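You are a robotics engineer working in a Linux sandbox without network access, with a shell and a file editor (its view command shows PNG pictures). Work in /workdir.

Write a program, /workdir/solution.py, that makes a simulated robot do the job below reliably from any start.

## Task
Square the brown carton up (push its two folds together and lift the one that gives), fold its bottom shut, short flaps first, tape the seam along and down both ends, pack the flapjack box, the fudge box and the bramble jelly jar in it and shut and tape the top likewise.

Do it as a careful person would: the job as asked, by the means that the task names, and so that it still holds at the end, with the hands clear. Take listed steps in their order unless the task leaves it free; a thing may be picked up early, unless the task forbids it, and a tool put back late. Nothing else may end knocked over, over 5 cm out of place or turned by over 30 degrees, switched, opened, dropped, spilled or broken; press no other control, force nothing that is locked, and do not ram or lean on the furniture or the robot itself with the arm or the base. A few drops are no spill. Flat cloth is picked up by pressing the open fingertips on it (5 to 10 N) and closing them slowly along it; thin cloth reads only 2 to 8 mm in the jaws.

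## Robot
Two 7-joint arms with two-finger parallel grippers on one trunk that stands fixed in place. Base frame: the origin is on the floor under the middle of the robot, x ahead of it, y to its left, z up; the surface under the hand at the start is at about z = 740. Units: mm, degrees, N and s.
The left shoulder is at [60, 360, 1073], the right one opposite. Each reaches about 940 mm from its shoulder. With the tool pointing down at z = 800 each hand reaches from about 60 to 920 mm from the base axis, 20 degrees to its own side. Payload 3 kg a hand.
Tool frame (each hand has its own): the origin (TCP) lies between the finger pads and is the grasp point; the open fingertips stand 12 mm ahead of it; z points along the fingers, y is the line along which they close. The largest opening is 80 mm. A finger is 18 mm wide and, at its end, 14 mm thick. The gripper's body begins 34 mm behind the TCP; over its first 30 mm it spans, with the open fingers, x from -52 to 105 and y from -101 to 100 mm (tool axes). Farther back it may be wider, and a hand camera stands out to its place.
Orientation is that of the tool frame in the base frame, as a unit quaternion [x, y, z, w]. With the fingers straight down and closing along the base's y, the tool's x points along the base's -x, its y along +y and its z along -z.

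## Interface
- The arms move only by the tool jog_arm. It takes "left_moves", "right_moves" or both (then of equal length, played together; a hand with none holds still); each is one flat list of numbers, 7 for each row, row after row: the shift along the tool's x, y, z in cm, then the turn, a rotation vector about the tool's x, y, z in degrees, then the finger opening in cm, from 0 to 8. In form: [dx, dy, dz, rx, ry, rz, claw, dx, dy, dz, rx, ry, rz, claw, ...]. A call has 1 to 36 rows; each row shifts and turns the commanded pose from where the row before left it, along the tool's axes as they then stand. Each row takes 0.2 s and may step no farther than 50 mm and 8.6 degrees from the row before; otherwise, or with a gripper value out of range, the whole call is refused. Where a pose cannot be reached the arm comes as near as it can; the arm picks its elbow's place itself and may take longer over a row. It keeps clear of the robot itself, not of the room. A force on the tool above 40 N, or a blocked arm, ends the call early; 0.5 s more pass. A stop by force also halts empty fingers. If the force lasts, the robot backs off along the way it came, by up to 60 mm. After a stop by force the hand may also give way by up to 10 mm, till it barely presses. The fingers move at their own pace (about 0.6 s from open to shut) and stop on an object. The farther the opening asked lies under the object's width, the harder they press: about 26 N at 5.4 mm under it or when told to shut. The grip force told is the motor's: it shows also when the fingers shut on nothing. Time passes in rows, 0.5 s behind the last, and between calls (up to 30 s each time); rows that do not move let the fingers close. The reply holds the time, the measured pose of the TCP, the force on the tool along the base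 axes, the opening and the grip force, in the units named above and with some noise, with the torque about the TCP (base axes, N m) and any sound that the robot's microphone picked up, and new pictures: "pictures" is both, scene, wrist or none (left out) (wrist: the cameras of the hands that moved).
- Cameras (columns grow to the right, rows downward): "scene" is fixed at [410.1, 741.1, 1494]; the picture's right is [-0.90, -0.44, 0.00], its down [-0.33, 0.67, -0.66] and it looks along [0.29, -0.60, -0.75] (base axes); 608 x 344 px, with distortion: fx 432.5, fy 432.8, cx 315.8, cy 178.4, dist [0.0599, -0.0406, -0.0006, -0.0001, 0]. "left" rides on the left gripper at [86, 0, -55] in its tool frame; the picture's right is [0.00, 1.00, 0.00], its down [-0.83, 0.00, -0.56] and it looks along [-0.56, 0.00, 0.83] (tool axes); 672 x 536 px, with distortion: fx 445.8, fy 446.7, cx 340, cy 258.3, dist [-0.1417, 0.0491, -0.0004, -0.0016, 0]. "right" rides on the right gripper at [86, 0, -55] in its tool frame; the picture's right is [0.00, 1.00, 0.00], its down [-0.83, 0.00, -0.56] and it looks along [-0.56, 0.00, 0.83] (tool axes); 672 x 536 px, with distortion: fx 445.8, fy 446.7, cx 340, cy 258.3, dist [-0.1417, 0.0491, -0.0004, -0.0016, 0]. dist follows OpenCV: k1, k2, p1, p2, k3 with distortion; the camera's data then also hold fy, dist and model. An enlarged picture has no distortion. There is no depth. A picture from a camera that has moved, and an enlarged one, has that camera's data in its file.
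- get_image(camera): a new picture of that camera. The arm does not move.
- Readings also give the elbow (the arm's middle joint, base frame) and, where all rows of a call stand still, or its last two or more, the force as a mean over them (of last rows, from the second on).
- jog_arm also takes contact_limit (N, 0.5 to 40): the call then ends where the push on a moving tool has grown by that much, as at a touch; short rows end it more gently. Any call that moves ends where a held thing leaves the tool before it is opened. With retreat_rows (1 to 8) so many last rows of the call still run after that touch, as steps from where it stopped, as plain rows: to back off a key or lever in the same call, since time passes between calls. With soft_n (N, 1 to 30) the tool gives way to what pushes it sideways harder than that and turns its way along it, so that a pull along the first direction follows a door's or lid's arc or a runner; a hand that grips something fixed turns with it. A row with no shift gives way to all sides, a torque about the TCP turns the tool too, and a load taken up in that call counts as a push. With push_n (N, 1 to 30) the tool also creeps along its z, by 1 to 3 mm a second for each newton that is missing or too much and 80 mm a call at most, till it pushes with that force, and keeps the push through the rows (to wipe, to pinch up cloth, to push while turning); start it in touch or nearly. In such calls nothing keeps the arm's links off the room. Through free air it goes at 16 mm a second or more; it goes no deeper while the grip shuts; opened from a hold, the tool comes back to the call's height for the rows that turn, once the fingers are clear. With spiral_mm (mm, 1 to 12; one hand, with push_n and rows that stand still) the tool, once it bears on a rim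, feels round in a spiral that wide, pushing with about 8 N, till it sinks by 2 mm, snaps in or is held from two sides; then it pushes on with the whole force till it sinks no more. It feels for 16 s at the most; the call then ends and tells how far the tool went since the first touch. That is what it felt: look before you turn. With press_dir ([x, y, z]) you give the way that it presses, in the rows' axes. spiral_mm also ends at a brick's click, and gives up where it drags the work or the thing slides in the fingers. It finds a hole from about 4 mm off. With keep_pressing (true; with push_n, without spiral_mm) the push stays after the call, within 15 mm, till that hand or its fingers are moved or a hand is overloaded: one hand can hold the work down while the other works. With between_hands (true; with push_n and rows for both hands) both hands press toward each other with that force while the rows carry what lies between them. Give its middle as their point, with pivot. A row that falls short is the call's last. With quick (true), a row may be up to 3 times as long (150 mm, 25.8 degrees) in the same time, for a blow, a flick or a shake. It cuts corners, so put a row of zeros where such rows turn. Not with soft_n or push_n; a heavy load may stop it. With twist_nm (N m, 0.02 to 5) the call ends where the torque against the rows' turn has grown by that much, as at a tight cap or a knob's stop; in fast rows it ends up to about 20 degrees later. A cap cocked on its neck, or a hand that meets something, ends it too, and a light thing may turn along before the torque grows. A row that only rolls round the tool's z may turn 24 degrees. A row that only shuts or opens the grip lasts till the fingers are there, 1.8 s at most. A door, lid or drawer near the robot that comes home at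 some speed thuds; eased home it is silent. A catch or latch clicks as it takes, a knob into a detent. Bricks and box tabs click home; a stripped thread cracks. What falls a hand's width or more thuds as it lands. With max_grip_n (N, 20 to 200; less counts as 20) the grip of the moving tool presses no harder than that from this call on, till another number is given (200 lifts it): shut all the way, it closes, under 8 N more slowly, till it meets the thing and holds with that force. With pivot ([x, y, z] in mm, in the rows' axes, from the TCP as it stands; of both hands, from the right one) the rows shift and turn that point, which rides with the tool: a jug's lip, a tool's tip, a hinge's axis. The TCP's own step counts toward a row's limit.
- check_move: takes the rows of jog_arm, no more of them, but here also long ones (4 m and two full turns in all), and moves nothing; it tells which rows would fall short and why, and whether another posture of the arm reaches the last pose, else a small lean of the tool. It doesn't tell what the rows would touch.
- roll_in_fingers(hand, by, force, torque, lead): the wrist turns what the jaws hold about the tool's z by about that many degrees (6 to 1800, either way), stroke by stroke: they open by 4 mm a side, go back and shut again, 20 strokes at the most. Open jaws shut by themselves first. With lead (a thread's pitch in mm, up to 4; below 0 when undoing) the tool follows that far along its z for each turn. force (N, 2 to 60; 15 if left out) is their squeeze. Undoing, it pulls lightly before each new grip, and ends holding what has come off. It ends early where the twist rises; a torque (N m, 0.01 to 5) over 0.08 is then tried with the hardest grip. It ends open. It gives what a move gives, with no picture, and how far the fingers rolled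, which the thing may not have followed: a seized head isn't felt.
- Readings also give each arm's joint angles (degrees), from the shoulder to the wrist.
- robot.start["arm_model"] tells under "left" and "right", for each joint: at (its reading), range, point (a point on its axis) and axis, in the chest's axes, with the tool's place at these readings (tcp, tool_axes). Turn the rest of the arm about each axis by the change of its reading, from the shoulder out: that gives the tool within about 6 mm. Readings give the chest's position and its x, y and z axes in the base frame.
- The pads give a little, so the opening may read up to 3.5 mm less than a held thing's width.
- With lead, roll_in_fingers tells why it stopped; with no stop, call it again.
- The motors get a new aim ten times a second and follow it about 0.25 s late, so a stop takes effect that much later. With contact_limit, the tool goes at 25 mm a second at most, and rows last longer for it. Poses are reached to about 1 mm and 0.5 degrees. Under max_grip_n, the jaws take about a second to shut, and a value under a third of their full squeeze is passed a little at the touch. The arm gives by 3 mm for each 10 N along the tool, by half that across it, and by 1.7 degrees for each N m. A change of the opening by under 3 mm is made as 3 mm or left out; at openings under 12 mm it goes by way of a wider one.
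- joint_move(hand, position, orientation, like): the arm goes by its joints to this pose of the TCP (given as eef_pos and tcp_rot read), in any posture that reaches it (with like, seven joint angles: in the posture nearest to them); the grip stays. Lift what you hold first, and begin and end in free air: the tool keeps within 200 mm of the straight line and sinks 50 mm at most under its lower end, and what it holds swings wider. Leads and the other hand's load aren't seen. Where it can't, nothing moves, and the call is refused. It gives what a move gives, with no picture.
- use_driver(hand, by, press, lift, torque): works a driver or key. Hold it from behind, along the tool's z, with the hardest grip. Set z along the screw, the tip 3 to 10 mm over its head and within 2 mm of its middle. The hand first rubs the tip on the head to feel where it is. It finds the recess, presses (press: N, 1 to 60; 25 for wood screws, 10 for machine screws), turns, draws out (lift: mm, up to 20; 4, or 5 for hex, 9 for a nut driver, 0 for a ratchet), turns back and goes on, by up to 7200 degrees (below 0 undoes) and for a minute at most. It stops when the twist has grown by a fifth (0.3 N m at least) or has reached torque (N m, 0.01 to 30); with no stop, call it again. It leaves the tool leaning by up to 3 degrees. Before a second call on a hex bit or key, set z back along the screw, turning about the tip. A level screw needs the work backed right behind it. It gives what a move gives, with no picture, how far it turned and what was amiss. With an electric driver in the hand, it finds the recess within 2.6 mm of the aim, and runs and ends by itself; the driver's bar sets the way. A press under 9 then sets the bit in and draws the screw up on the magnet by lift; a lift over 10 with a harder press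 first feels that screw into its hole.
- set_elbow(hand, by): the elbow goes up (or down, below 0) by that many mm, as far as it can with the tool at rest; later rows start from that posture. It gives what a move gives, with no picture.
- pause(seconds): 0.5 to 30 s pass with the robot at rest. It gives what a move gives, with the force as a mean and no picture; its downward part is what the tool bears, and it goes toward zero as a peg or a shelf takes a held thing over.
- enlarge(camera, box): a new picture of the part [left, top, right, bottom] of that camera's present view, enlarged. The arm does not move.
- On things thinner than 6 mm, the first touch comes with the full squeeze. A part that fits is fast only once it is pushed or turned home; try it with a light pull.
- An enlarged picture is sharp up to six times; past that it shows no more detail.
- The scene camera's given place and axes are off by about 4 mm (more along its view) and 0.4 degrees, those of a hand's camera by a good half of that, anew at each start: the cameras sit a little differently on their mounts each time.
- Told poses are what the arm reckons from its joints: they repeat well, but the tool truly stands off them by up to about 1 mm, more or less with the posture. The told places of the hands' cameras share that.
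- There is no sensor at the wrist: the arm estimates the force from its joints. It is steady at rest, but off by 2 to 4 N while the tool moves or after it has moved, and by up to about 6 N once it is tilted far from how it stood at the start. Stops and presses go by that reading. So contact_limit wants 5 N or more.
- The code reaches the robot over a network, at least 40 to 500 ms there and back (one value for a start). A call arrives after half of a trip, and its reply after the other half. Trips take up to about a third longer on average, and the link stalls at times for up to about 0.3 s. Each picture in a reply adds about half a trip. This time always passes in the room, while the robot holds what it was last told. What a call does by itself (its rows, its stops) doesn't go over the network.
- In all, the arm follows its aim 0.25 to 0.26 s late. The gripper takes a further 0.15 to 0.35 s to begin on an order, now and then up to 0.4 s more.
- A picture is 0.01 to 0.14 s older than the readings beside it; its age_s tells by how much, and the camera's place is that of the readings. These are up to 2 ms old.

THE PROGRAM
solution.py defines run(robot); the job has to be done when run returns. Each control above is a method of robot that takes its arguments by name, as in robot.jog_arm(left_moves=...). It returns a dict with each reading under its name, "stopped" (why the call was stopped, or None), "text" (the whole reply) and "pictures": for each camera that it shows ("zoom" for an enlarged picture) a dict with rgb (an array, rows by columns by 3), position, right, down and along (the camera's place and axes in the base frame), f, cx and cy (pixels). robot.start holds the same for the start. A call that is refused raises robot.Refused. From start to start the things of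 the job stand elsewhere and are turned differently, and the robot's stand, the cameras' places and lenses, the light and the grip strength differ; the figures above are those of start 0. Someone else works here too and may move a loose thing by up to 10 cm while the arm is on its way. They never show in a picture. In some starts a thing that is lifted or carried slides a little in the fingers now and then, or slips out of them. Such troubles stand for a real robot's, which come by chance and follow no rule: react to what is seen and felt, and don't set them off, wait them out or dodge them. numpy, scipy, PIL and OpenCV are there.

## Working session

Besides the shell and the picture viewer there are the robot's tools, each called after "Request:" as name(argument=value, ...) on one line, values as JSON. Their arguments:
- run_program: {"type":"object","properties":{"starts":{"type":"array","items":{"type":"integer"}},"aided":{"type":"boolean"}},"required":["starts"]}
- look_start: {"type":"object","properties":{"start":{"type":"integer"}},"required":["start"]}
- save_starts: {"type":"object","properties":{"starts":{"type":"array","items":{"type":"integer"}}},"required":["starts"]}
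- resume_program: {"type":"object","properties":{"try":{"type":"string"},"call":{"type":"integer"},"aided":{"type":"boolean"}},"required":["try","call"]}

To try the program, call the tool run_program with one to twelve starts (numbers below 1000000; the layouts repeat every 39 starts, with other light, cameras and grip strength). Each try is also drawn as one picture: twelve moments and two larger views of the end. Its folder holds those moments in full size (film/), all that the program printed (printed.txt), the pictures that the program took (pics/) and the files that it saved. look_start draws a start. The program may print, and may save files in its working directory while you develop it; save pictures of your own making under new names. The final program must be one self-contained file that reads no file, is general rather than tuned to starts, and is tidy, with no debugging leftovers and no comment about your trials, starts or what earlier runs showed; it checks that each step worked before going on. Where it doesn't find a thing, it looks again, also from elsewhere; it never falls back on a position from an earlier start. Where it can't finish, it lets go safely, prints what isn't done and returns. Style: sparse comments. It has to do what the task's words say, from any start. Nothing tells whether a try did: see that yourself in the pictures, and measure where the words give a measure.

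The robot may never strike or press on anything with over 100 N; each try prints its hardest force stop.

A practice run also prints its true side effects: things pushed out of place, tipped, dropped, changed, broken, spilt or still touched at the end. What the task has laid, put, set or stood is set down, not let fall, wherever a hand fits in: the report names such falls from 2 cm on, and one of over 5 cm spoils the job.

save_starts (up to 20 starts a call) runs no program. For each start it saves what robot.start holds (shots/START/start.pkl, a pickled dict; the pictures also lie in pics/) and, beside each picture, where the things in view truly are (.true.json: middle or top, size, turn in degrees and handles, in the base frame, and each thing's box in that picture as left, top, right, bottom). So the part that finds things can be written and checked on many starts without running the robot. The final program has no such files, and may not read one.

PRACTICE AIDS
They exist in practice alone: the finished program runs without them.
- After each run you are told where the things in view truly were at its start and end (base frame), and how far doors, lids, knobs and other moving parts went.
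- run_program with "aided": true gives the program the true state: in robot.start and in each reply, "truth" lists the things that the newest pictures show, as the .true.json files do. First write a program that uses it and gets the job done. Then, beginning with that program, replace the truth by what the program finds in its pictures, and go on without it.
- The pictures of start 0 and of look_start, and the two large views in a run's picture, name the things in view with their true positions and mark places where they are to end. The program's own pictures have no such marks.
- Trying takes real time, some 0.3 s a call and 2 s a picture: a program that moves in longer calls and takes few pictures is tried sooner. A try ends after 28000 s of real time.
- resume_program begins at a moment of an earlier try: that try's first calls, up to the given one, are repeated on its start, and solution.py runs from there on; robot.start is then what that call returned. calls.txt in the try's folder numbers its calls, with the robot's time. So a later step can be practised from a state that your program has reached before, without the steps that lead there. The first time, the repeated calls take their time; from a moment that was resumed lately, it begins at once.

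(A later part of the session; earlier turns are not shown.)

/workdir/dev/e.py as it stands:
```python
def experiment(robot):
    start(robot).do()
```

```bash
cd /workdir; wc -l src/*; cat dev/build.sh; cat dev/drys.sh
```

```text
  173 src/10_geom.py
  165 src/20_arm.py
  167 src/30_bot.py
  149 src/35_things.py
  294 src/40_vision.py
  875 src/50_job.py
 1823 total
cd /workdir; cat src/*.py dev/hook.py dev/e.py > solution.py; python3 -m py_compile solution.py
# drys.sh N...: dry runs, two at a time; prints only the weak spots
export OMP_NUM_THREADS=1
one() { timeout 200 python3 dev/dry.py $1 | sed 's/ l e(.*//; s/ \[(.[lr].*//' | awk -v n=$1 'BEGIN{printf "%s:",n} /^==/{next} /station|squaring/{k=$1; last[k]=$0; next} /ready/{k=$2+1; gsub(/.*\[|\].*/,""); split($0,a,", "); if(a[k]<0.3) w=w" "a[k]; next} /\?\?/{w=w" gap"$6"/"$8; next} /TROUBLE/{printf " %s",$0; next} /^[0-9]+ [0-9]+s /{if(w!="") printf " %s[%s ]",$3,w; if($3=="pressed"||$3=="slid") printf " %s",$3; w=""; next} /off|WHY|slid 0|room/{next} /^end call/{printf " (%s,%ss)",$3,$5; next} {printf " %s",$0} END{print " |" last["station"] last["squaring"] w}' | sed 's/  */ /g' | cut -c1-${W:-420}; }
for n in "$@"; do one $n & if [ $(jobs -r | wc -l) -ge 2 ]; then wait -n; fi; done; wait
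```

```bash
cd /workdir; sh dev/build.sh; time W=300 bash dev/drys.sh 14 7
```

```text
7: hold[ 0.13 ] (303,25s) | station (-60,10,0) -18 4 0.57 squaring -32 -42 (-60,10,0) () 0 0.67 0.67
14: pressed lift[ 0.12 ] squared[ gap94/36 ] slid flapjack[ 0.0 ] down[ 0.0 0.29 ] bramble[ 0.0 0.0 ] (334,45s) | station (-104,130,0) 42 4 0.37 squaring -20 -48 (-120,115,0) ('right',) 0 0.65 0.37
real	0m46.013s
user	1m9.435s
sys	0m1.264s
```

```bash
cd /workdir; cat src/10_geom.py src/20_arm.py
```

```text
"""Square a carton up, shut and tape its bottom, pack three goods, shut and tape its top."""
import collections
import contextlib
import copy
import itertools
from functools import lru_cache, partial

import cv2
import numpy as np
from scipy.optimize import least_squares
from scipy.spatial.transform import Rotation

X, Y, Z = np.eye(3)
ORIGIN = np.eye(4)
HANDS = ('left', 'right')
SIDE = {'left': 1, 'right': -1}
OTHER = {'left': 'right', 'right': 'left'}
inv = np.linalg.inv


class Trouble(Exception):
    pass


class Dropped(Trouble):
    pass


class NoWay(Trouble):
    pass


class Stopped(Trouble):
    pass


# Geometry. A pose is a 4 x 4 matrix; lengths are in mm, angles in degrees.

def vec(*a):
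    return np.array(a, float)


def sin(a):
    return np.sin(np.radians(a))


def cos(a):
    return np.cos(np.radians(a))


def unit(v):
    return np.asarray(v, float) / np.linalg.norm(v)


def wrap(a, period=360):
    return (a + period / 2) % period - period / 2


def pose(p=(0, 0, 0), R=np.eye(3)):
    T = ORIGIN.copy()
    T[:3, :3], T[:3, 3] = R, p
    return T


def shift(*p):
    return pose(np.hstack(p))


def turn(axis, angle):
    return pose(R=cv2.Rodrigues(axis * np.radians(angle))[0])


def facing(z, x):
    z = unit(z)
    x = unit(x - z * (z @ x))
    return pose(R=np.column_stack([x, np.cross(z, x), z]))


def planar(x, y, yaw, z=0):
    return shift(x, y, z) @ turn(Z, yaw)


def yaw_of(T):
    return np.degrees(np.arctan2(T[1, 0], T[0, 0]))


def apply(T, P):
    return np.asarray(P, float) @ T[:3, :3].T + T[:3, 3]


def rotvec(A, B):
    return cv2.Rodrigues(A[:3, :3].T @ B[:3, :3])[0].ravel()


def blend(A, B, t):
    return pose(A[:3, 3] + t * (B[:3, 3] - A[:3, 3]), A[:3, :3] @ cv2.Rodrigues(t * rotvec(A, B))[0])


def raised(T, z):
    T = T.copy()
    T[2, 3] = z
    return T


def corners(lo, hi):
    return np.array(list(itertools.product(*zip(lo, hi))), float)


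def dense(paths, step, swing):
    """Cuts paths of equal length into steps together; also gives each step's leg."""
    out, legs = {h: [p[0]] for h, p in paths.items()}, [0]
    for k in range(1, len(next(iter(paths.values())))):
        n = max(max(np.linalg.norm(p[k][:3, 3] - p[k - 1][:3, 3]) / step,
                    np.degrees(np.linalg.norm(rotvec(p[k - 1], p[k]))) / swing) for p in paths.values())
        n = max(1, int(np.ceil(n)))
        legs += [k] * n
        for h, p in paths.items():
            out[h] += [blend(p[k - 1], p[k], i / n) for i in range(1, n + 1)]
    return out, legs


class Box:
    def __init__(self, T, lo, hi):
        self.pose, self.lo, self.hi = T, vec(*lo), vec(*hi)

    def moved(self, T):
        solid = copy.copy(self)
        solid.pose = T @ self.pose
        return solid

    def wire(self):
        """84 points along the edges."""
        P = apply(self.pose, corners(self.lo, self.hi))
        return np.linspace(P[[0, 0, 0, 3, 3, 3, 5, 5, 5, 6, 6, 6]], P[[1, 2, 4, 1, 2, 7, 1, 4, 7, 2, 4, 7]], 7).reshape(-1, 3)

    def beyond(self, P):
        return np.maximum(self.lo[:, None] - P, P - self.hi[:, None])

    def distance(self, P):
        back = self.pose[:3, :3].T
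        d = self.beyond(back @ P.reshape(-1, 3).T - back @ self.pose[:3, 3:])
        return (np.sqrt((np.maximum(d, 0) ** 2).sum(0)) + np.minimum(d.max(0), 0)).reshape(P.shape[:-1])

    def points(self, step):
        ticks = [np.linspace(a, b, int((b - a) / step) + 2) for a, b in zip(self.lo, self.hi)]
        P = apply(self.pose, np.stack(np.meshgrid(*ticks), -1).reshape(-1, 3))
        return P[np.abs(self.distance(P)) < step / 4]


class Can(Box):
    def __init__(self, T, radius, bottom, top):
        super().__init__(T, (-radius, -radius, bottom), (radius, radius, top))

    def wire(self):
        a, r = np.arange(84) * 360 / 42, self.hi[0]
        return apply(self.pose, np.c_[r * cos(a), r * sin(a), np.repeat([self.lo[2], self.hi[2]], 42)])

    def beyond(self, P):
        return np.stack([np.hypot(P[0], P[1]) - self.hi[0], super().beyond(P)[2]])


def margin(points, path, solids):
    """How near the points come to the solids while they ride along the path."""
    P = np.array([apply(T, points) for T in dense({0: path}, 20, 12)[0][0]])
    middles, least = P.mean(1), np.inf
    radius = np.linalg.norm(P[0] - middles[0], axis=1).max()
    for solid in sorted(solids, key=lambda s: s.distance(middles).min()):
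        least = solid.distance(P[solid.distance(middles) - radius < least]).min(initial=least)
    return least


def apart(A, B, lever=2.5):
    return np.linalg.norm(A[:2, 3] - B[:2, 3]) + lever * abs(wrap(yaw_of(A) - yaw_of(B)))

# The arms: kinematics, and the choice of a posture that keeps the links off the room.

LINKS = np.array([turn(X, twist) @ shift(a, 0, d) for a, d, twist in (
    (0, 0, 0), (0, 0, -90), (0, 316, 90), (82.5, 0, 90), (-82.5, 384, -90), (0, 0, 90), (88, 0, 90))])
SIGNS = {'left': vec(-1, 1, -1, -1, -1, -1, -1), 'right': vec(1, 1, 1, -1, 1, -1, 1)}
ZERO = vec(0, 0, 0, 0, 0, 180, 0)
LOWEST, HIGHEST = vec(-164, -99, -164, 6, -164, -33, -209), vec(164, 99, 164, 174, 164, 179, 119)
FLANGE = 207
# Balls round the links: link, centre, radius.
BALLS = np.array([
    (0, 0, 0, -190, 62), (0, 0, 0, -110, 62), (1, 0, 0, -60, 62), (1, 0, 0, 60, 62), (1, 0, -60, 40, 58),
    (1, 0, -120, 0, 62), (1, 0, -170, 0, 62), (2, 0, 0, -100, 62), (2, 0, 0, -55, 57), (2, 82, 60, 0, 56),
    (2, 82, 20, 0, 56), (3, 0, 0, 20, 56), (3, 0, 0, 60, 56), (3, -82, 95, 0, 58), (3, -82, 55, 0, 56),
    (4, 0, 0, -220, 56), (4, 0, 50, -180, 46), (4, 0, 80, -130, 36), (4, 0, 85, -70, 40), (4, 0, 82, 0, 52),
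    (4, 0, 30, 0, 52), (5, 0, 0, 9, 52), (5, 88, 35, 0, 48), (5, 88, -15, 0, 48), (5, 45, 0, 0, 50)], float)
UPPER_BALLS, ELBOW_BALLS = slice(0, 9), slice(7, 16)
# Balls in the tool frame.
HAND_BALLS = [(0, 0, -130, 48), (0, 0, -165, 46), (0, -62, -128, 26), (0, 90, -115, 15), (88, 0, -64, 20), (-41, 0, -62, 18)]
HAND_BALLS += [(0, y, z, 21) for y in range(-80, 81, 40) for z in (-54, -88)]
FINGER_BALLS = [(0, y, -3, 15) for y in (-45, 0, 45)]
SEEDS = np.array([(a, b, c, 100, e, 70, -45) for a in (-70, -35, 0, 35, 70, 100) for b in (-25, 25, 60)
                  for c in range(-90, 91, 30) for e in (0, 80, -80)], float)
DETOURS = np.random.default_rng(0).normal(size=(50, 7)) * np.linspace(0, 1, 50)[:, None] * [40, 40, 40, 40, 30, 30, 0]
# An arm from moment to moment: its balls, points along its forearm, and the room round its elbow.
Sweep = collections.namedtuple('Sweep', 'balls forearm room')


class Arm:
    def __init__(self, hand, shoulder):
        self.sign, self.shoulder = SIGNS[hand], shoulder
        self.column = Can(shift(shoulder), 140, -330, 130)
        self.carry([])

    def carry(self, load):
        balls = np.vstack([BALLS] + [(6, -x, -y, z + FLANGE, r) for x, y, z, r in HAND_BALLS + load + FINGER_BALLS])
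        self.centres = np.column_stack([np.kron(np.arange(7) == link, (x, y, z, 1)) for link, x, y, z, _ in balls])
        self.radii = balls[:, 4]

    def frames(self, Q):
        Q = np.radians(np.atleast_2d(Q) * self.sign + ZERO)
        T = np.tile(LINKS, (len(Q), 1, 1, 1))
        c, s, x, y = np.cos(Q)[..., None], np.sin(Q)[..., None], LINKS[..., 0], LINKS[..., 1]
        T[..., 0], T[..., 1] = c * x + s * y, c * y - s * x
        T[:, 0, :3, 3] += self.shoulder
        for j in range(1, 7):
            T[:, j] = T[:, j - 1] @ T[:, j]
        return T

    def tool(self, q):
        return self.frames(q)[0, 6] @ shift(0, 0, FLANGE) @ turn(Z, 180)

    def twists(self, T, tcp):
        axes = T[:, :, :3, 2] * self.sign[:, None]
        return np.concatenate([np.cross(axes, tcp[:, None] - T[:, :, :3, 3]) / 1000, axes], 2)

    def swivelled(self, q, angles):
        """The postures beside q that have the same tool pose."""
        return q + np.outer(angles, np.linalg.svd(self.twists(self.frames(q), self.tool(q)[None, :3, 3])[0])[0][:, -1])

    def solve(self, Q, goal, rounds=3):
        """Least joint motion from each posture to the goal, as the robot does it in a jog."""
        Q = np.array(np.atleast_2d(Q), float)
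        for k in range(rounds + 1):
            T = self.frames(Q)
            tcp = T[:, 6, :3, 3] + FLANGE * T[:, 6, :3, 2]
            R = T[:, 6, :3, :3] * [-1, -1, 1]
            e = np.c_[(goal[:3, 3] - tcp) / 1000, Rotation.from_matrix(goal[:3, :3] @ R.transpose(0, 2, 1)).as_rotvec()]
            if k == rounds:
                return Q, 1000 * np.linalg.norm(e[:, :3], axis=1) + np.degrees(np.linalg.norm(e[:, 3:], axis=1))
            Jt = self.twists(T, tcp)
            d = (Jt @ np.linalg.solve(Jt.transpose(0, 2, 1) @ Jt + 2e-5 * np.eye(6), e[..., None]))[..., 0]
            Q += np.degrees(d * np.minimum(1, .35 / (np.abs(d).max(1, keepdims=True) + 1e-9)))

    def balls(self, Q):
        P = (self.frames(Q).transpose(0, 2, 1, 3).reshape(-1, 4, 28) @ self.centres).transpose(0, 2, 1)
        return P * np.c_[np.ones((len(self.radii), 3)), self.radii]

    def sweep(self, Q, boxes):
        T, P = self.frames(Q), self.balls(Q)
        elbow = P[:, ELBOW_BALLS]
        room = np.min([np.full(elbow.shape[:2], 900)] + [b.distance(elbow[..., :3].copy()) - elbow[..., 3] for b in boxes], (0, 2))
        return Sweep(P, np.linspace(T[:, 3, :3, 3], T[:, 4, :3, 3], 7, axis=1), room)

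    def postures(self, goal):
        Q, miss = self.solve(SEEDS, goal, 14)
        middle = (LOWEST + HIGHEST) / 2
        Q = wrap(Q - middle) + middle
        Q = Q[(miss < .5) & (slack(Q) > .1)]
        return Q[np.unique(np.round(Q / 12), axis=0, return_index=True)[1]]

    def clearance(self, Q, boxes, count=None):
        """How far the first `count` balls keep off the boxes, and the hand with its load off the upper arm."""
        P = self.balls(Q)
        centres = P[:, :count, :3].copy()
        room = (np.min([b.distance(centres) for b in boxes], 0) - P[:, :count, 3]).min(1)
        return np.minimum(room, gap_between(P[:, UPPER_BALLS], P[:, len(BALLS):], None))

    def follow(self, Q, path, boxes, count=len(BALLS)):
        """How well the path goes from each posture (1 is at ease, under 0 fails), and the joints at its corners."""
        worst, track = np.ones(len(Q)), [Q]
        poses, legs = dense({0: path}, 60, 12)
        for T, leg in zip(poses[0], legs):
            Q, alive = Q.copy(), worst > 0
            if alive.any():
                after, miss = self.solve(Q[alive], T)
                worst[alive] = np.min([worst[alive], self.clearance(after, boxes, count) / 30, slack(after), (after[:, 3] - 22) / 15,
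                                       (45 - np.abs(after - Q[alive]).max(1)) / 15, np.where(miss > 1, -miss, 1)], 0)
                Q[alive] = after
            track[leg:] = [Q]
        return worst, np.stack(track, 1)

    def route(self, start, end, boxes):
        """A swing from posture to posture, straight or by way of a third: its score, stops and course."""
        vias = (start + end) / 2 + DETOURS
        heights = self.balls(np.vstack([start, end, vias]))[:, len(BALLS):, 2].min(1)
        for vias in (vias[:1], vias[(slack(vias) > .2) & (heights[2:] > min(*heights[:2], 900))]):
            if len(vias):
                course = np.concatenate([np.linspace(start, vias, 7, axis=1)[:, 1:], np.linspace(vias, end, 7, axis=1)[:, 1:]], 1)
                score = np.minimum(1, self.clearance(course.reshape(-1, 7), boxes).reshape(len(vias), -1).min(1) / 20)
                k = np.argmax(score - np.linalg.norm(vias - (start + end) / 2, axis=1) / 400)
                found = score[k], [end] if len(vias) == 1 else [vias[k], end], np.vstack([start, course[k]])
                if score[k] > .6:
                    break
        return found

    def courses(self, path, boxes):
        """The scores and joints of the postures in which the path goes, the best first."""
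        score, track = self.follow(self.postures(path[0]), path, boxes)
        return [(score[i], track[i]) for i in np.argsort(-score) if score[i] > 0]


def hand_parts(opening):
    parts = [Box(ORIGIN, (-20, -101, -75), (20, 101, -34)), Box(ORIGIN, (-34, -101, -128), (34, 101, -75)),
             Box(ORIGIN, (-52, -16, -80), (-20, 16, -45)), Box(shift(88, 0, -64) @ turn(Y, -34), (-16, -14, -12), (16, 14, 9))]
    for T in (shift(0, opening / 2, 0), turn(Z, 180) @ shift(0, opening / 2, 0)):
        parts += [Box(T, (-9, 0, -6), (9, 14, 12)), Box(T, (-10, 0, -14), (10, 20, -6)), Box(T, (-11, 0, -34), (11, 26, -14))]
    return parts


@lru_cache
def hand_points(opening):
    return np.vstack([part.points(12) for part in hand_parts(opening)])


HAND_BODY = hand_points(0)[hand_points(0)[:, 2] < -33]


def gap_between(A, B, last=-len(FINGER_BALLS)):
    """Least distance of two arms' balls, the fingers left out, moment by moment."""
    A, B = A[..., :last, None, :], B[..., None, :last, :]
    return (np.sqrt(sum((A[..., k] - B[..., k]) ** 2 for k in range(3))) - A[..., 3] - B[..., 3]).min((-1, -2))


def harmony(a, b, count=None):
    """How well two sweeps go together. The robot swerves the elbows when the forearms near each other, which takes room."""
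    a, b = (Sweep(*[values[:count] for values in sweep]) for sweep in (a, b))
    apart = np.linalg.norm(a.forearm[:, :, None] - b.forearm[:, None], axis=-1).min((1, 2))
    calm = np.interp(apart, [150, 225, 245, 265], [.01, .04, .15, 1]) + np.interp(np.minimum(a.room, b.room), [0, 120, 260], [0, .05, .5])
    return min(gap_between(a.balls, b.balls).min() / 35, calm.min())


def slack(Q):
    return (np.minimum(Q - LOWEST, HIGHEST - Q) / [20, 20, 20, 8, 20, 20, 20]).min(-1)
```

```bash
cd /workdir; cat src/30_bot.py src/35_things.py
```

```text
# How an arm gets to a path: by a jog, or by swings to postures; with its balls while coming and its sweep along the path.
Way = collections.namedtuple('Way', 'score cost swings coming along')


def worth(score):
    return np.log(score) / 2


class Bot:
    """The robot's controls in terms of poses in the base frame."""

    def __init__(self, robot):
        self.robot, self.now = robot, robot.start
        self.arm = {h: Arm(h, vec(60, 360 * SIDE[h], 1073)) for h in HANDS}
        self.aim = {h: self.measured(h) for h in HANDS}
        self.opening = {h: self.width(h) for h in HANDS}
        self.load = {h: [] for h in HANDS}

    def call(self, name, **args):
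        reply = getattr(self.robot, name)(**args)
        if 'left_eef_pos' in reply:
            self.now = reply
        return reply

    def measured(self, h):
        return pose(self.now[h + '_eef_pos'], Rotation.from_quat(self.now[h + '_tcp_rot']).as_matrix())

    def width(self, h):
        return self.now[h + '_gripper_width']

    def joints(self, h):
        return vec(*self.now[h + '_joint angles'])

    def wait(self, seconds):
        self.call('pause', seconds=float(seconds))

    def holds(self, h, solids=(), balls=()):
        """From now on these solids (base frame) and balls (tool frame) ride with the hand."""
        self.load[h] = [solid.moved(inv(self.aim[h])) for solid in solids]
        self.arm[h].carry(list(balls))

    def move(self, paths, grip=None, step=45, swing=8, leeway=0, **options):
        """Plays the paths together; the hands may fall short of them by `leeway`."""
        self.opening.update(grip or {})
        count = max(len(p) for p in paths.values())
        paths = {h: [self.aim[h]] + list(p) + [p[-1]] * (count - len(p)) for h, p in paths.items()}
        poses, legs = dense(paths, step, swing)
        for first in range(0, len(legs) - 1, 36):
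            last = min(first + 36, len(legs) - 1)
            rows = {h + '_moves': [float(v) for A, B in zip(p[first:last], p[first + 1:last + 1])
                                   for v in (*apply(inv(A), B[:3, 3]) / 10, *np.degrees(rotvec(A, B)),
                                             min(8, self.opening[h] / 10))] for h, p in poses.items()}
            reply = self.call('jog_arm', **rows, **options)
            short = any('out of reach' in key for key in reply)
            for h, p in poses.items():
                self.aim[h] = self.measured(h) if reply['stopped'] or short else p[last]
            self.check(reply)
            if short and any(np.linalg.norm((self.aim[h] - p[last])[:3, 3]) > leeway for h, p in poses.items()):
                raise Stopped('a hand did not reach its place')

    def go(self, h, *path, grip=None, **options):
        self.move({h: path}, None if grip is None else {h: grip}, **options)

    def ways(self, h, path, boxes, lasting):
        arm, here, found, starts = self.arm[h], self.joints(h), [], []
        if path is None:
            return [Way(1, 0, [], arm.balls([here, here]), arm.sweep(here, []))]
        first, coming = arm.follow(here[None], [blend(self.aim[h], path[0], t) for t in np.linspace(0, 1, 10)], boxes, None)
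        if first[0] > 0:
            score, track = arm.follow(coming[:, -1], path, lasting)
            found.append(Way(min(score[0], 2 * first[0]), 0, [], arm.balls(coming[0]), arm.sweep(track[0], lasting)))
            starts.append(track[0, 0])
        # With the second joint near zero a swing may end in another posture than the one asked for.
        courses = [(score, .1 + np.linalg.norm(track[0] - here) / 1400 + max(0, .3 - abs(track[0, 1]) / 40), track)
                   for score, track in arm.courses(path, lasting)]
        for score, cost, track in sorted(courses, key=lambda c: 2 * c[1] - worth(c[0]))[::1 + len(courses) // 10]:
            clear, stops, course = arm.route(here, track[0], boxes)
            found.append(Way(min(score, clear), cost * len(stops), stops, arm.balls(course), arm.sweep(track, lasting)))
            starts.append(track[0])
        # A way counts for less if it fails from a slightly different posture.
        beside = arm.follow(np.vstack([arm.swivelled(q, (-10, 10)) for q in starts]), path, lasting)[0] if starts else []
        return [w._replace(score=w.score / (1 + 2 * (other <= 0))) for w, other in zip(found, np.reshape(beside, (-1, 2)).min(1)) if w.score > 0]

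    def ease(self, plan, grip, furniture, near):
        """How well a plan would go once the arms were at its start."""
        free, options = self.freedom(plan, grip, furniture, near), []
        for h, path in plan.items():
            other = [] if OTHER[h] in plan else [self.arm[OTHER[h]].column]
            courses = self.arm[h].courses(path, furniture + near + other) if free > 0 else []
            if not courses:
                return 0
            options.append([(score, self.arm[h].sweep(track, furniture)) for score, track in courses[::1 + len(courses) // 10]])
        if len(plan) == 1:
            return min(free, options[0][0][0])
        n, best = min(len(path) for path in plan.values()), 0
        for (a, A), (b, B) in itertools.product(*options):
            if min(a, b) > best:
                best = max(best, min(a, b, harmony(A, B, n)))
        return min(free, best)

    def choose(self, plan, boxes, lasting):
        """The score of a plan (a path for one hand or both), and the hands' ways to it in the order in which they go."""
        best = -np.inf, 0, None
        for a, b in itertools.product(*[self.ways(h, plan.get(h), boxes, lasting) for h in HANDS]):
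            if worth(min(a.score, b.score)) - a.cost - b.cost > best[0]:
                n = min(len(a.along.room), len(b.along.room)) if len(plan) == 2 else None
                coming = [min(gap_between(p.coming[1:], q.coming[0]).min(), gap_between(p.coming[-1], q.coming[1:]).min())
                          for p, q in ((a, b), (b, a))]
                score = min(a.score, b.score, harmony(a.along, b.along, n), (max(coming) - 12) / 35)
                if score > 0 and worth(score) - a.cost - b.cost > best[0]:
                    best = worth(score) - a.cost - b.cost, score, list(zip(HANDS, (a, b)))[::1 if coming[0] >= coming[1] else -1]
        return best[1:]

    def ready(self, plans, grip, furniture, near, touched=(), moved=(), least=0, tries=3):
        """Takes the first plan that goes easily, else the best, and brings the hands to its start. Gives its number.
        On the plan itself the hands may come to what is `touched`, and what is `moved` is out of the way."""
        tried, lasting = [], [*furniture, *near, *touched]
        for plan in plans:
            free = self.freedom(plan, grip, furniture, near)
            score, order = self.choose(plan, [*lasting, *moved], lasting) if free > 0 else (0, None)
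            tried.append((min(score, free), order))
            if tried[-1][0] > .55:
                break
        k = int(np.argmax([score for score, _ in tried]))
        (score, order), plan = tried[k], plans[k]
        self.note('ready', k, [round(float(t[0]), 2) for t in tried], order and [(h[0], *[ii(q) for q in w.swings]) for h, w in order if h in plan])
        if score <= least:
            raise NoWay('the arms have no way to their next move')
        for h, way in order:
            if h in plan:
                self.opening[h] = grip.get(h, self.opening[h])
                for joints in way.swings:
                    self.swing_to(h, plan[h][0] if joints is way.swings[-1] else self.arm[h].tool(joints), joints)
                if not way.swings:
                    self.go(h, plan[h][0], leeway=15)
                astray = np.abs(self.arm[h].balls(self.joints(h))[0] - way.coming[-1]).max()
                self.note('astray %d' % astray) if astray > 12 else None
                if astray > 25 and tries > 1:
                    self.ready([plan], grip, furniture, near, touched, moved, least, tries - 1)
                    break
        return k

    def freedom(self, plan, grip, furniture, near):
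        """How well the hands keep off the near things, and their bodies off the furniture."""
        return min(min(margin(hand_points(grip.get(h, self.opening[h])), path, near), margin(HAND_BODY, path, furniture)) / 8
                   for h, path in plan.items())

    def swing_to(self, h, T, joints, splits=2):
        """A swing that the robot refuses is made in halves."""
        try:
            reply = self.call('joint_move', hand=h, position=T[:3, 3].tolist(), like=joints.tolist(),
                              orientation=Rotation.from_matrix(T[:3, :3]).as_quat().tolist())
        except self.robot.Refused as refusal:
            self.note('refused', str(refusal)[:300])
            if not splits:
                raise NoWay('the %s arm found no way to its next move' % h) from None
            halfway = (self.joints(h) + joints) / 2
            self.swing_to(h, self.arm[h].tool(halfway), halfway, splits - 1)
            return self.swing_to(h, T, joints, splits - 1)
        self.aim[h] = self.measured(h) if reply['stopped'] else T
        self.check(reply)

    def check(self, reply):
        if reply['stopped']:
            raise (Dropped if 'left the tool' in reply['stopped'] else Stopped)('a move was ' + reply['stopped'].split(';')[0])


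# The things. A thing's pose lies on the board under its middle; its form holds what else is to be found about it.

# The carton: inner half length and half width, half heights of the walls, flap length, card thickness.
LENGTH, WIDTH, LONG_WALL, SHORT_WALL, FLAP, CARD = 115, 80, 50.5, 47, 80, 3.5
# The angles of the long and the short flaps.
OPEN, SPREAD, TUCKED, AJAR, SHUT = (0, 0), (-60, 0), (-60, 64), (44, 70), (90, 90)
BOARD_LEVEL, BOARD_SIZE = 752, (338, 797, 12)
ROLLER_RADIUS = 12


class Thing:
    pose, form, doubt, views = None, (), (), ()
    # For finding it: the colours that tell nothing, the rim round its outline, and the steps of a search.
    neutral, rim, step, yaws = (), 4, 50, (-25, 0, 25)
    slopes, watchers = (25, 45), HANDS

    def parts(self, T, form):
        raise NotImplementedError

    def marks(self, T, form):
        """The parts that show in the thing's colours."""
        return self.parts(T, form)

    def seeds(self, centre, reach):
        xs, ys = (np.arange(-(r // self.step), r // self.step + 1) * self.step for r in reach)
        return [centre @ planar(x, y, a) for x in xs for y in ys for a in self.yaws]

    def guesses(self, inset):
        """The forms that it may have so far inside the board's edge, each with its doubt; the likeliest first."""
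        return [(self.form, self.doubt)]

    def solids(self):
        return [] if self.pose is None else self.parts(self.pose, self.form)


class Board(Thing):
    name, colours, neutral, height, range, rim = 'packing board', ['blue'], ['navy'], 0, 500, 12

    def parts(self, T, form):
        x, y, z = BOARD_SIZE
        return [Box(T, (-x / 2, -y / 2, -z), (x / 2, y / 2, 0))]

    def inset(self, T):
        return np.inf if self.pose is None else (vec(*BOARD_SIZE) / 2 - np.abs(apply(inv(self.pose), T[:3, 3])))[:2].min()


class Flat(Thing):
    """The carton as it comes; its pose is under the crease between the two walls that lie below."""
    name, colours, neutral, height, range, rim = 'flat carton', ['brown'], ['beige'], 0, 450, 24

    def parts(self, T, form):
        x = LONG_WALL + FLAP
        return [Box(T, (-x, -2 * WIDTH, 0), (x, 2 * LENGTH, 2 * CARD))]

    def marks(self, T, form):
        gape = 2 * WIDTH * sin(2)
        panels = [(0, 0, 0, LENGTH, LONG_WALL), (-2 * WIDTH, gape, -2, WIDTH, SHORT_WALL),
                  (-2 * WIDTH, CARD + gape, 0, LENGTH, LONG_WALL), (2 * (LENGTH - WIDTH), CARD + gape, -2, WIDTH, SHORT_WALL)]
        return [Box(T @ shift(0, y, z) @ turn(X, slope), (-x, inset, 0), (x, 2 * half - inset, CARD))
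                for y, z, slope, half, high in panels for x, inset in ((high, 0), (high + FLAP, 3))]


class Carton(Thing):
    """Its form: the shear, then the angles of the flaps that are up (or far, while it lies)."""
    name, colours, neutral, range, slopes, rim = 'carton', ['brown', 'orange'], ['beige'], 400, (48, 35), 12

    def becomes(self, up, down=None, lying=False):
        self.up, self.down, self.lying, self.views = up, down or self.down, lying, ()
        self.height = LENGTH + CARD if lying else LONG_WALL + (CARD if self.down == SHUT else FLAP)
        self.form = (self.form[0] if len(self.form) else 0, *up, *up)
        self.doubt = (4, *[.1 if angle >= 88 else 2 if angle == 0 else 10 for angle in up + up])

    @property
    def frame(self):
        return self.pose @ shift(0, 0, self.height)

    def parts(self, T, form):
        shear, walls, ups, downs = form[0], [], [], []
        T = T @ shift(0, 0, self.height) @ (turn(Y, 90) @ turn(Z, -shear) if self.lying else ORIGIN)
        for k, angle in enumerate(form[1:]):
            side = T @ turn(Z, 180 * (k // 2))
            if k % 2:
                wall, half, high = side @ planar(LENGTH, 0, shear - 90), WIDTH, SHORT_WALL
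            else:
                wall, half, high = side @ shift(-WIDTH * sin(shear), WIDTH * cos(shear), 0), LENGTH, LONG_WALL
            walls.append(Box(wall, (-half, 0, -high), (half, CARD, high)))
            for flaps, end, a in ((ups, wall, angle), (downs, wall @ turn(Y, 180), self.down[k % 2])):
                flaps.append(Box(end @ shift(0, 0, high) @ turn(X, a), (3 - half, 0, 0), (half - 3, CARD, FLAP)))
        return walls + ups + downs

    def solids(self):
        x, y, z = LENGTH + CARD, WIDTH + CARD, LONG_WALL + FLAP
        if self.lying:
            return [Box(self.frame, (-z, -y, -x), (z, y, x))]
        return [Box(self.frame, (-x, -y, -self.height), (x, y, LONG_WALL + CARD))] + super().solids()[4:8]


class Gun(Thing):
    name, colours, height, range, step, watchers = 'tape gun', ['navy'], 29, 320, 25, ['right']

    def parts(self, T, form):
        T = T @ shift(0, 0, self.height)
        return [Can(T @ shift(35, 10, 0), 52.5, -24, 24), Box(T, (-153, -28, -15), (-25, -6, 15)),
                Can(T @ shift(141.5, -50.5, 0), 12, -26, 26)]

    def marks(self, T, form):
        T = T @ shift(0, 0, self.height)
        return [Can(T @ shift(36, 9.2, 0), 36.8, 24.6, 25.6), Box(T, (-151.5, -27.8, -14.6), (-24.2, -7.9, 14.1))]


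class Good(Thing):
    """Its form: its two tilts and how much higher it stands."""
    form, doubt, range, lying = (0, 0, 0), (.1, .1, .1), 260, False
    neutral, step, yaws = ['grey', 'beige'], 30, (-45, 0, 45, 90)

    def __init__(self, name, colour, *size):
        self.name, self.colours, self.size, self.height = name, [colour], vec(*size), size[2] / 2

    def middle(self, T, form):
        return T @ shift(0, 0, self.height + form[2]) @ turn(X, form[0]) @ turn(Y, form[1])

    def parts(self, T, form):
        return [Box(self.middle(T, form), -self.size / 2, self.size / 2)]

    def guesses(self, inset):
        return [((0, 0, 0), self.doubt)] + [((tilt, 0, -3), (10, 10, 5)) for tilt in (-12, 12) if inset < 12]


class Jar(Good):
    """Of a standing jar the lid is sought, of a lying one the jelly too."""
    step = 20

    def lies(self, lying):
        self.lying, self.colours, self.yaws = (True, ['red', 'pink'], Good.yaws) if lying else (False, ['red'], (0,))
        return self

    def parts(self, T, form):
        return [Can(self.middle(T, form), self.size[0] / 2, -self.height, self.height)]

    def lid(self, T, form):
        return [Can(self.middle(T, form), 24.3, self.height - 11.3, self.height - .6)]

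    def marks(self, T, form):
        return [Can(self.middle(T, form), 24.3, 5 - self.height, self.height - .6)] if self.lying else self.lid(T, form)

    def guesses(self, inset):
        z = (self.size[0] / 2 - self.height) * self.lying - BOARD_SIZE[2] * (inset < -8)
        return [((0, 90 * self.lying, z), self.doubt)]
```

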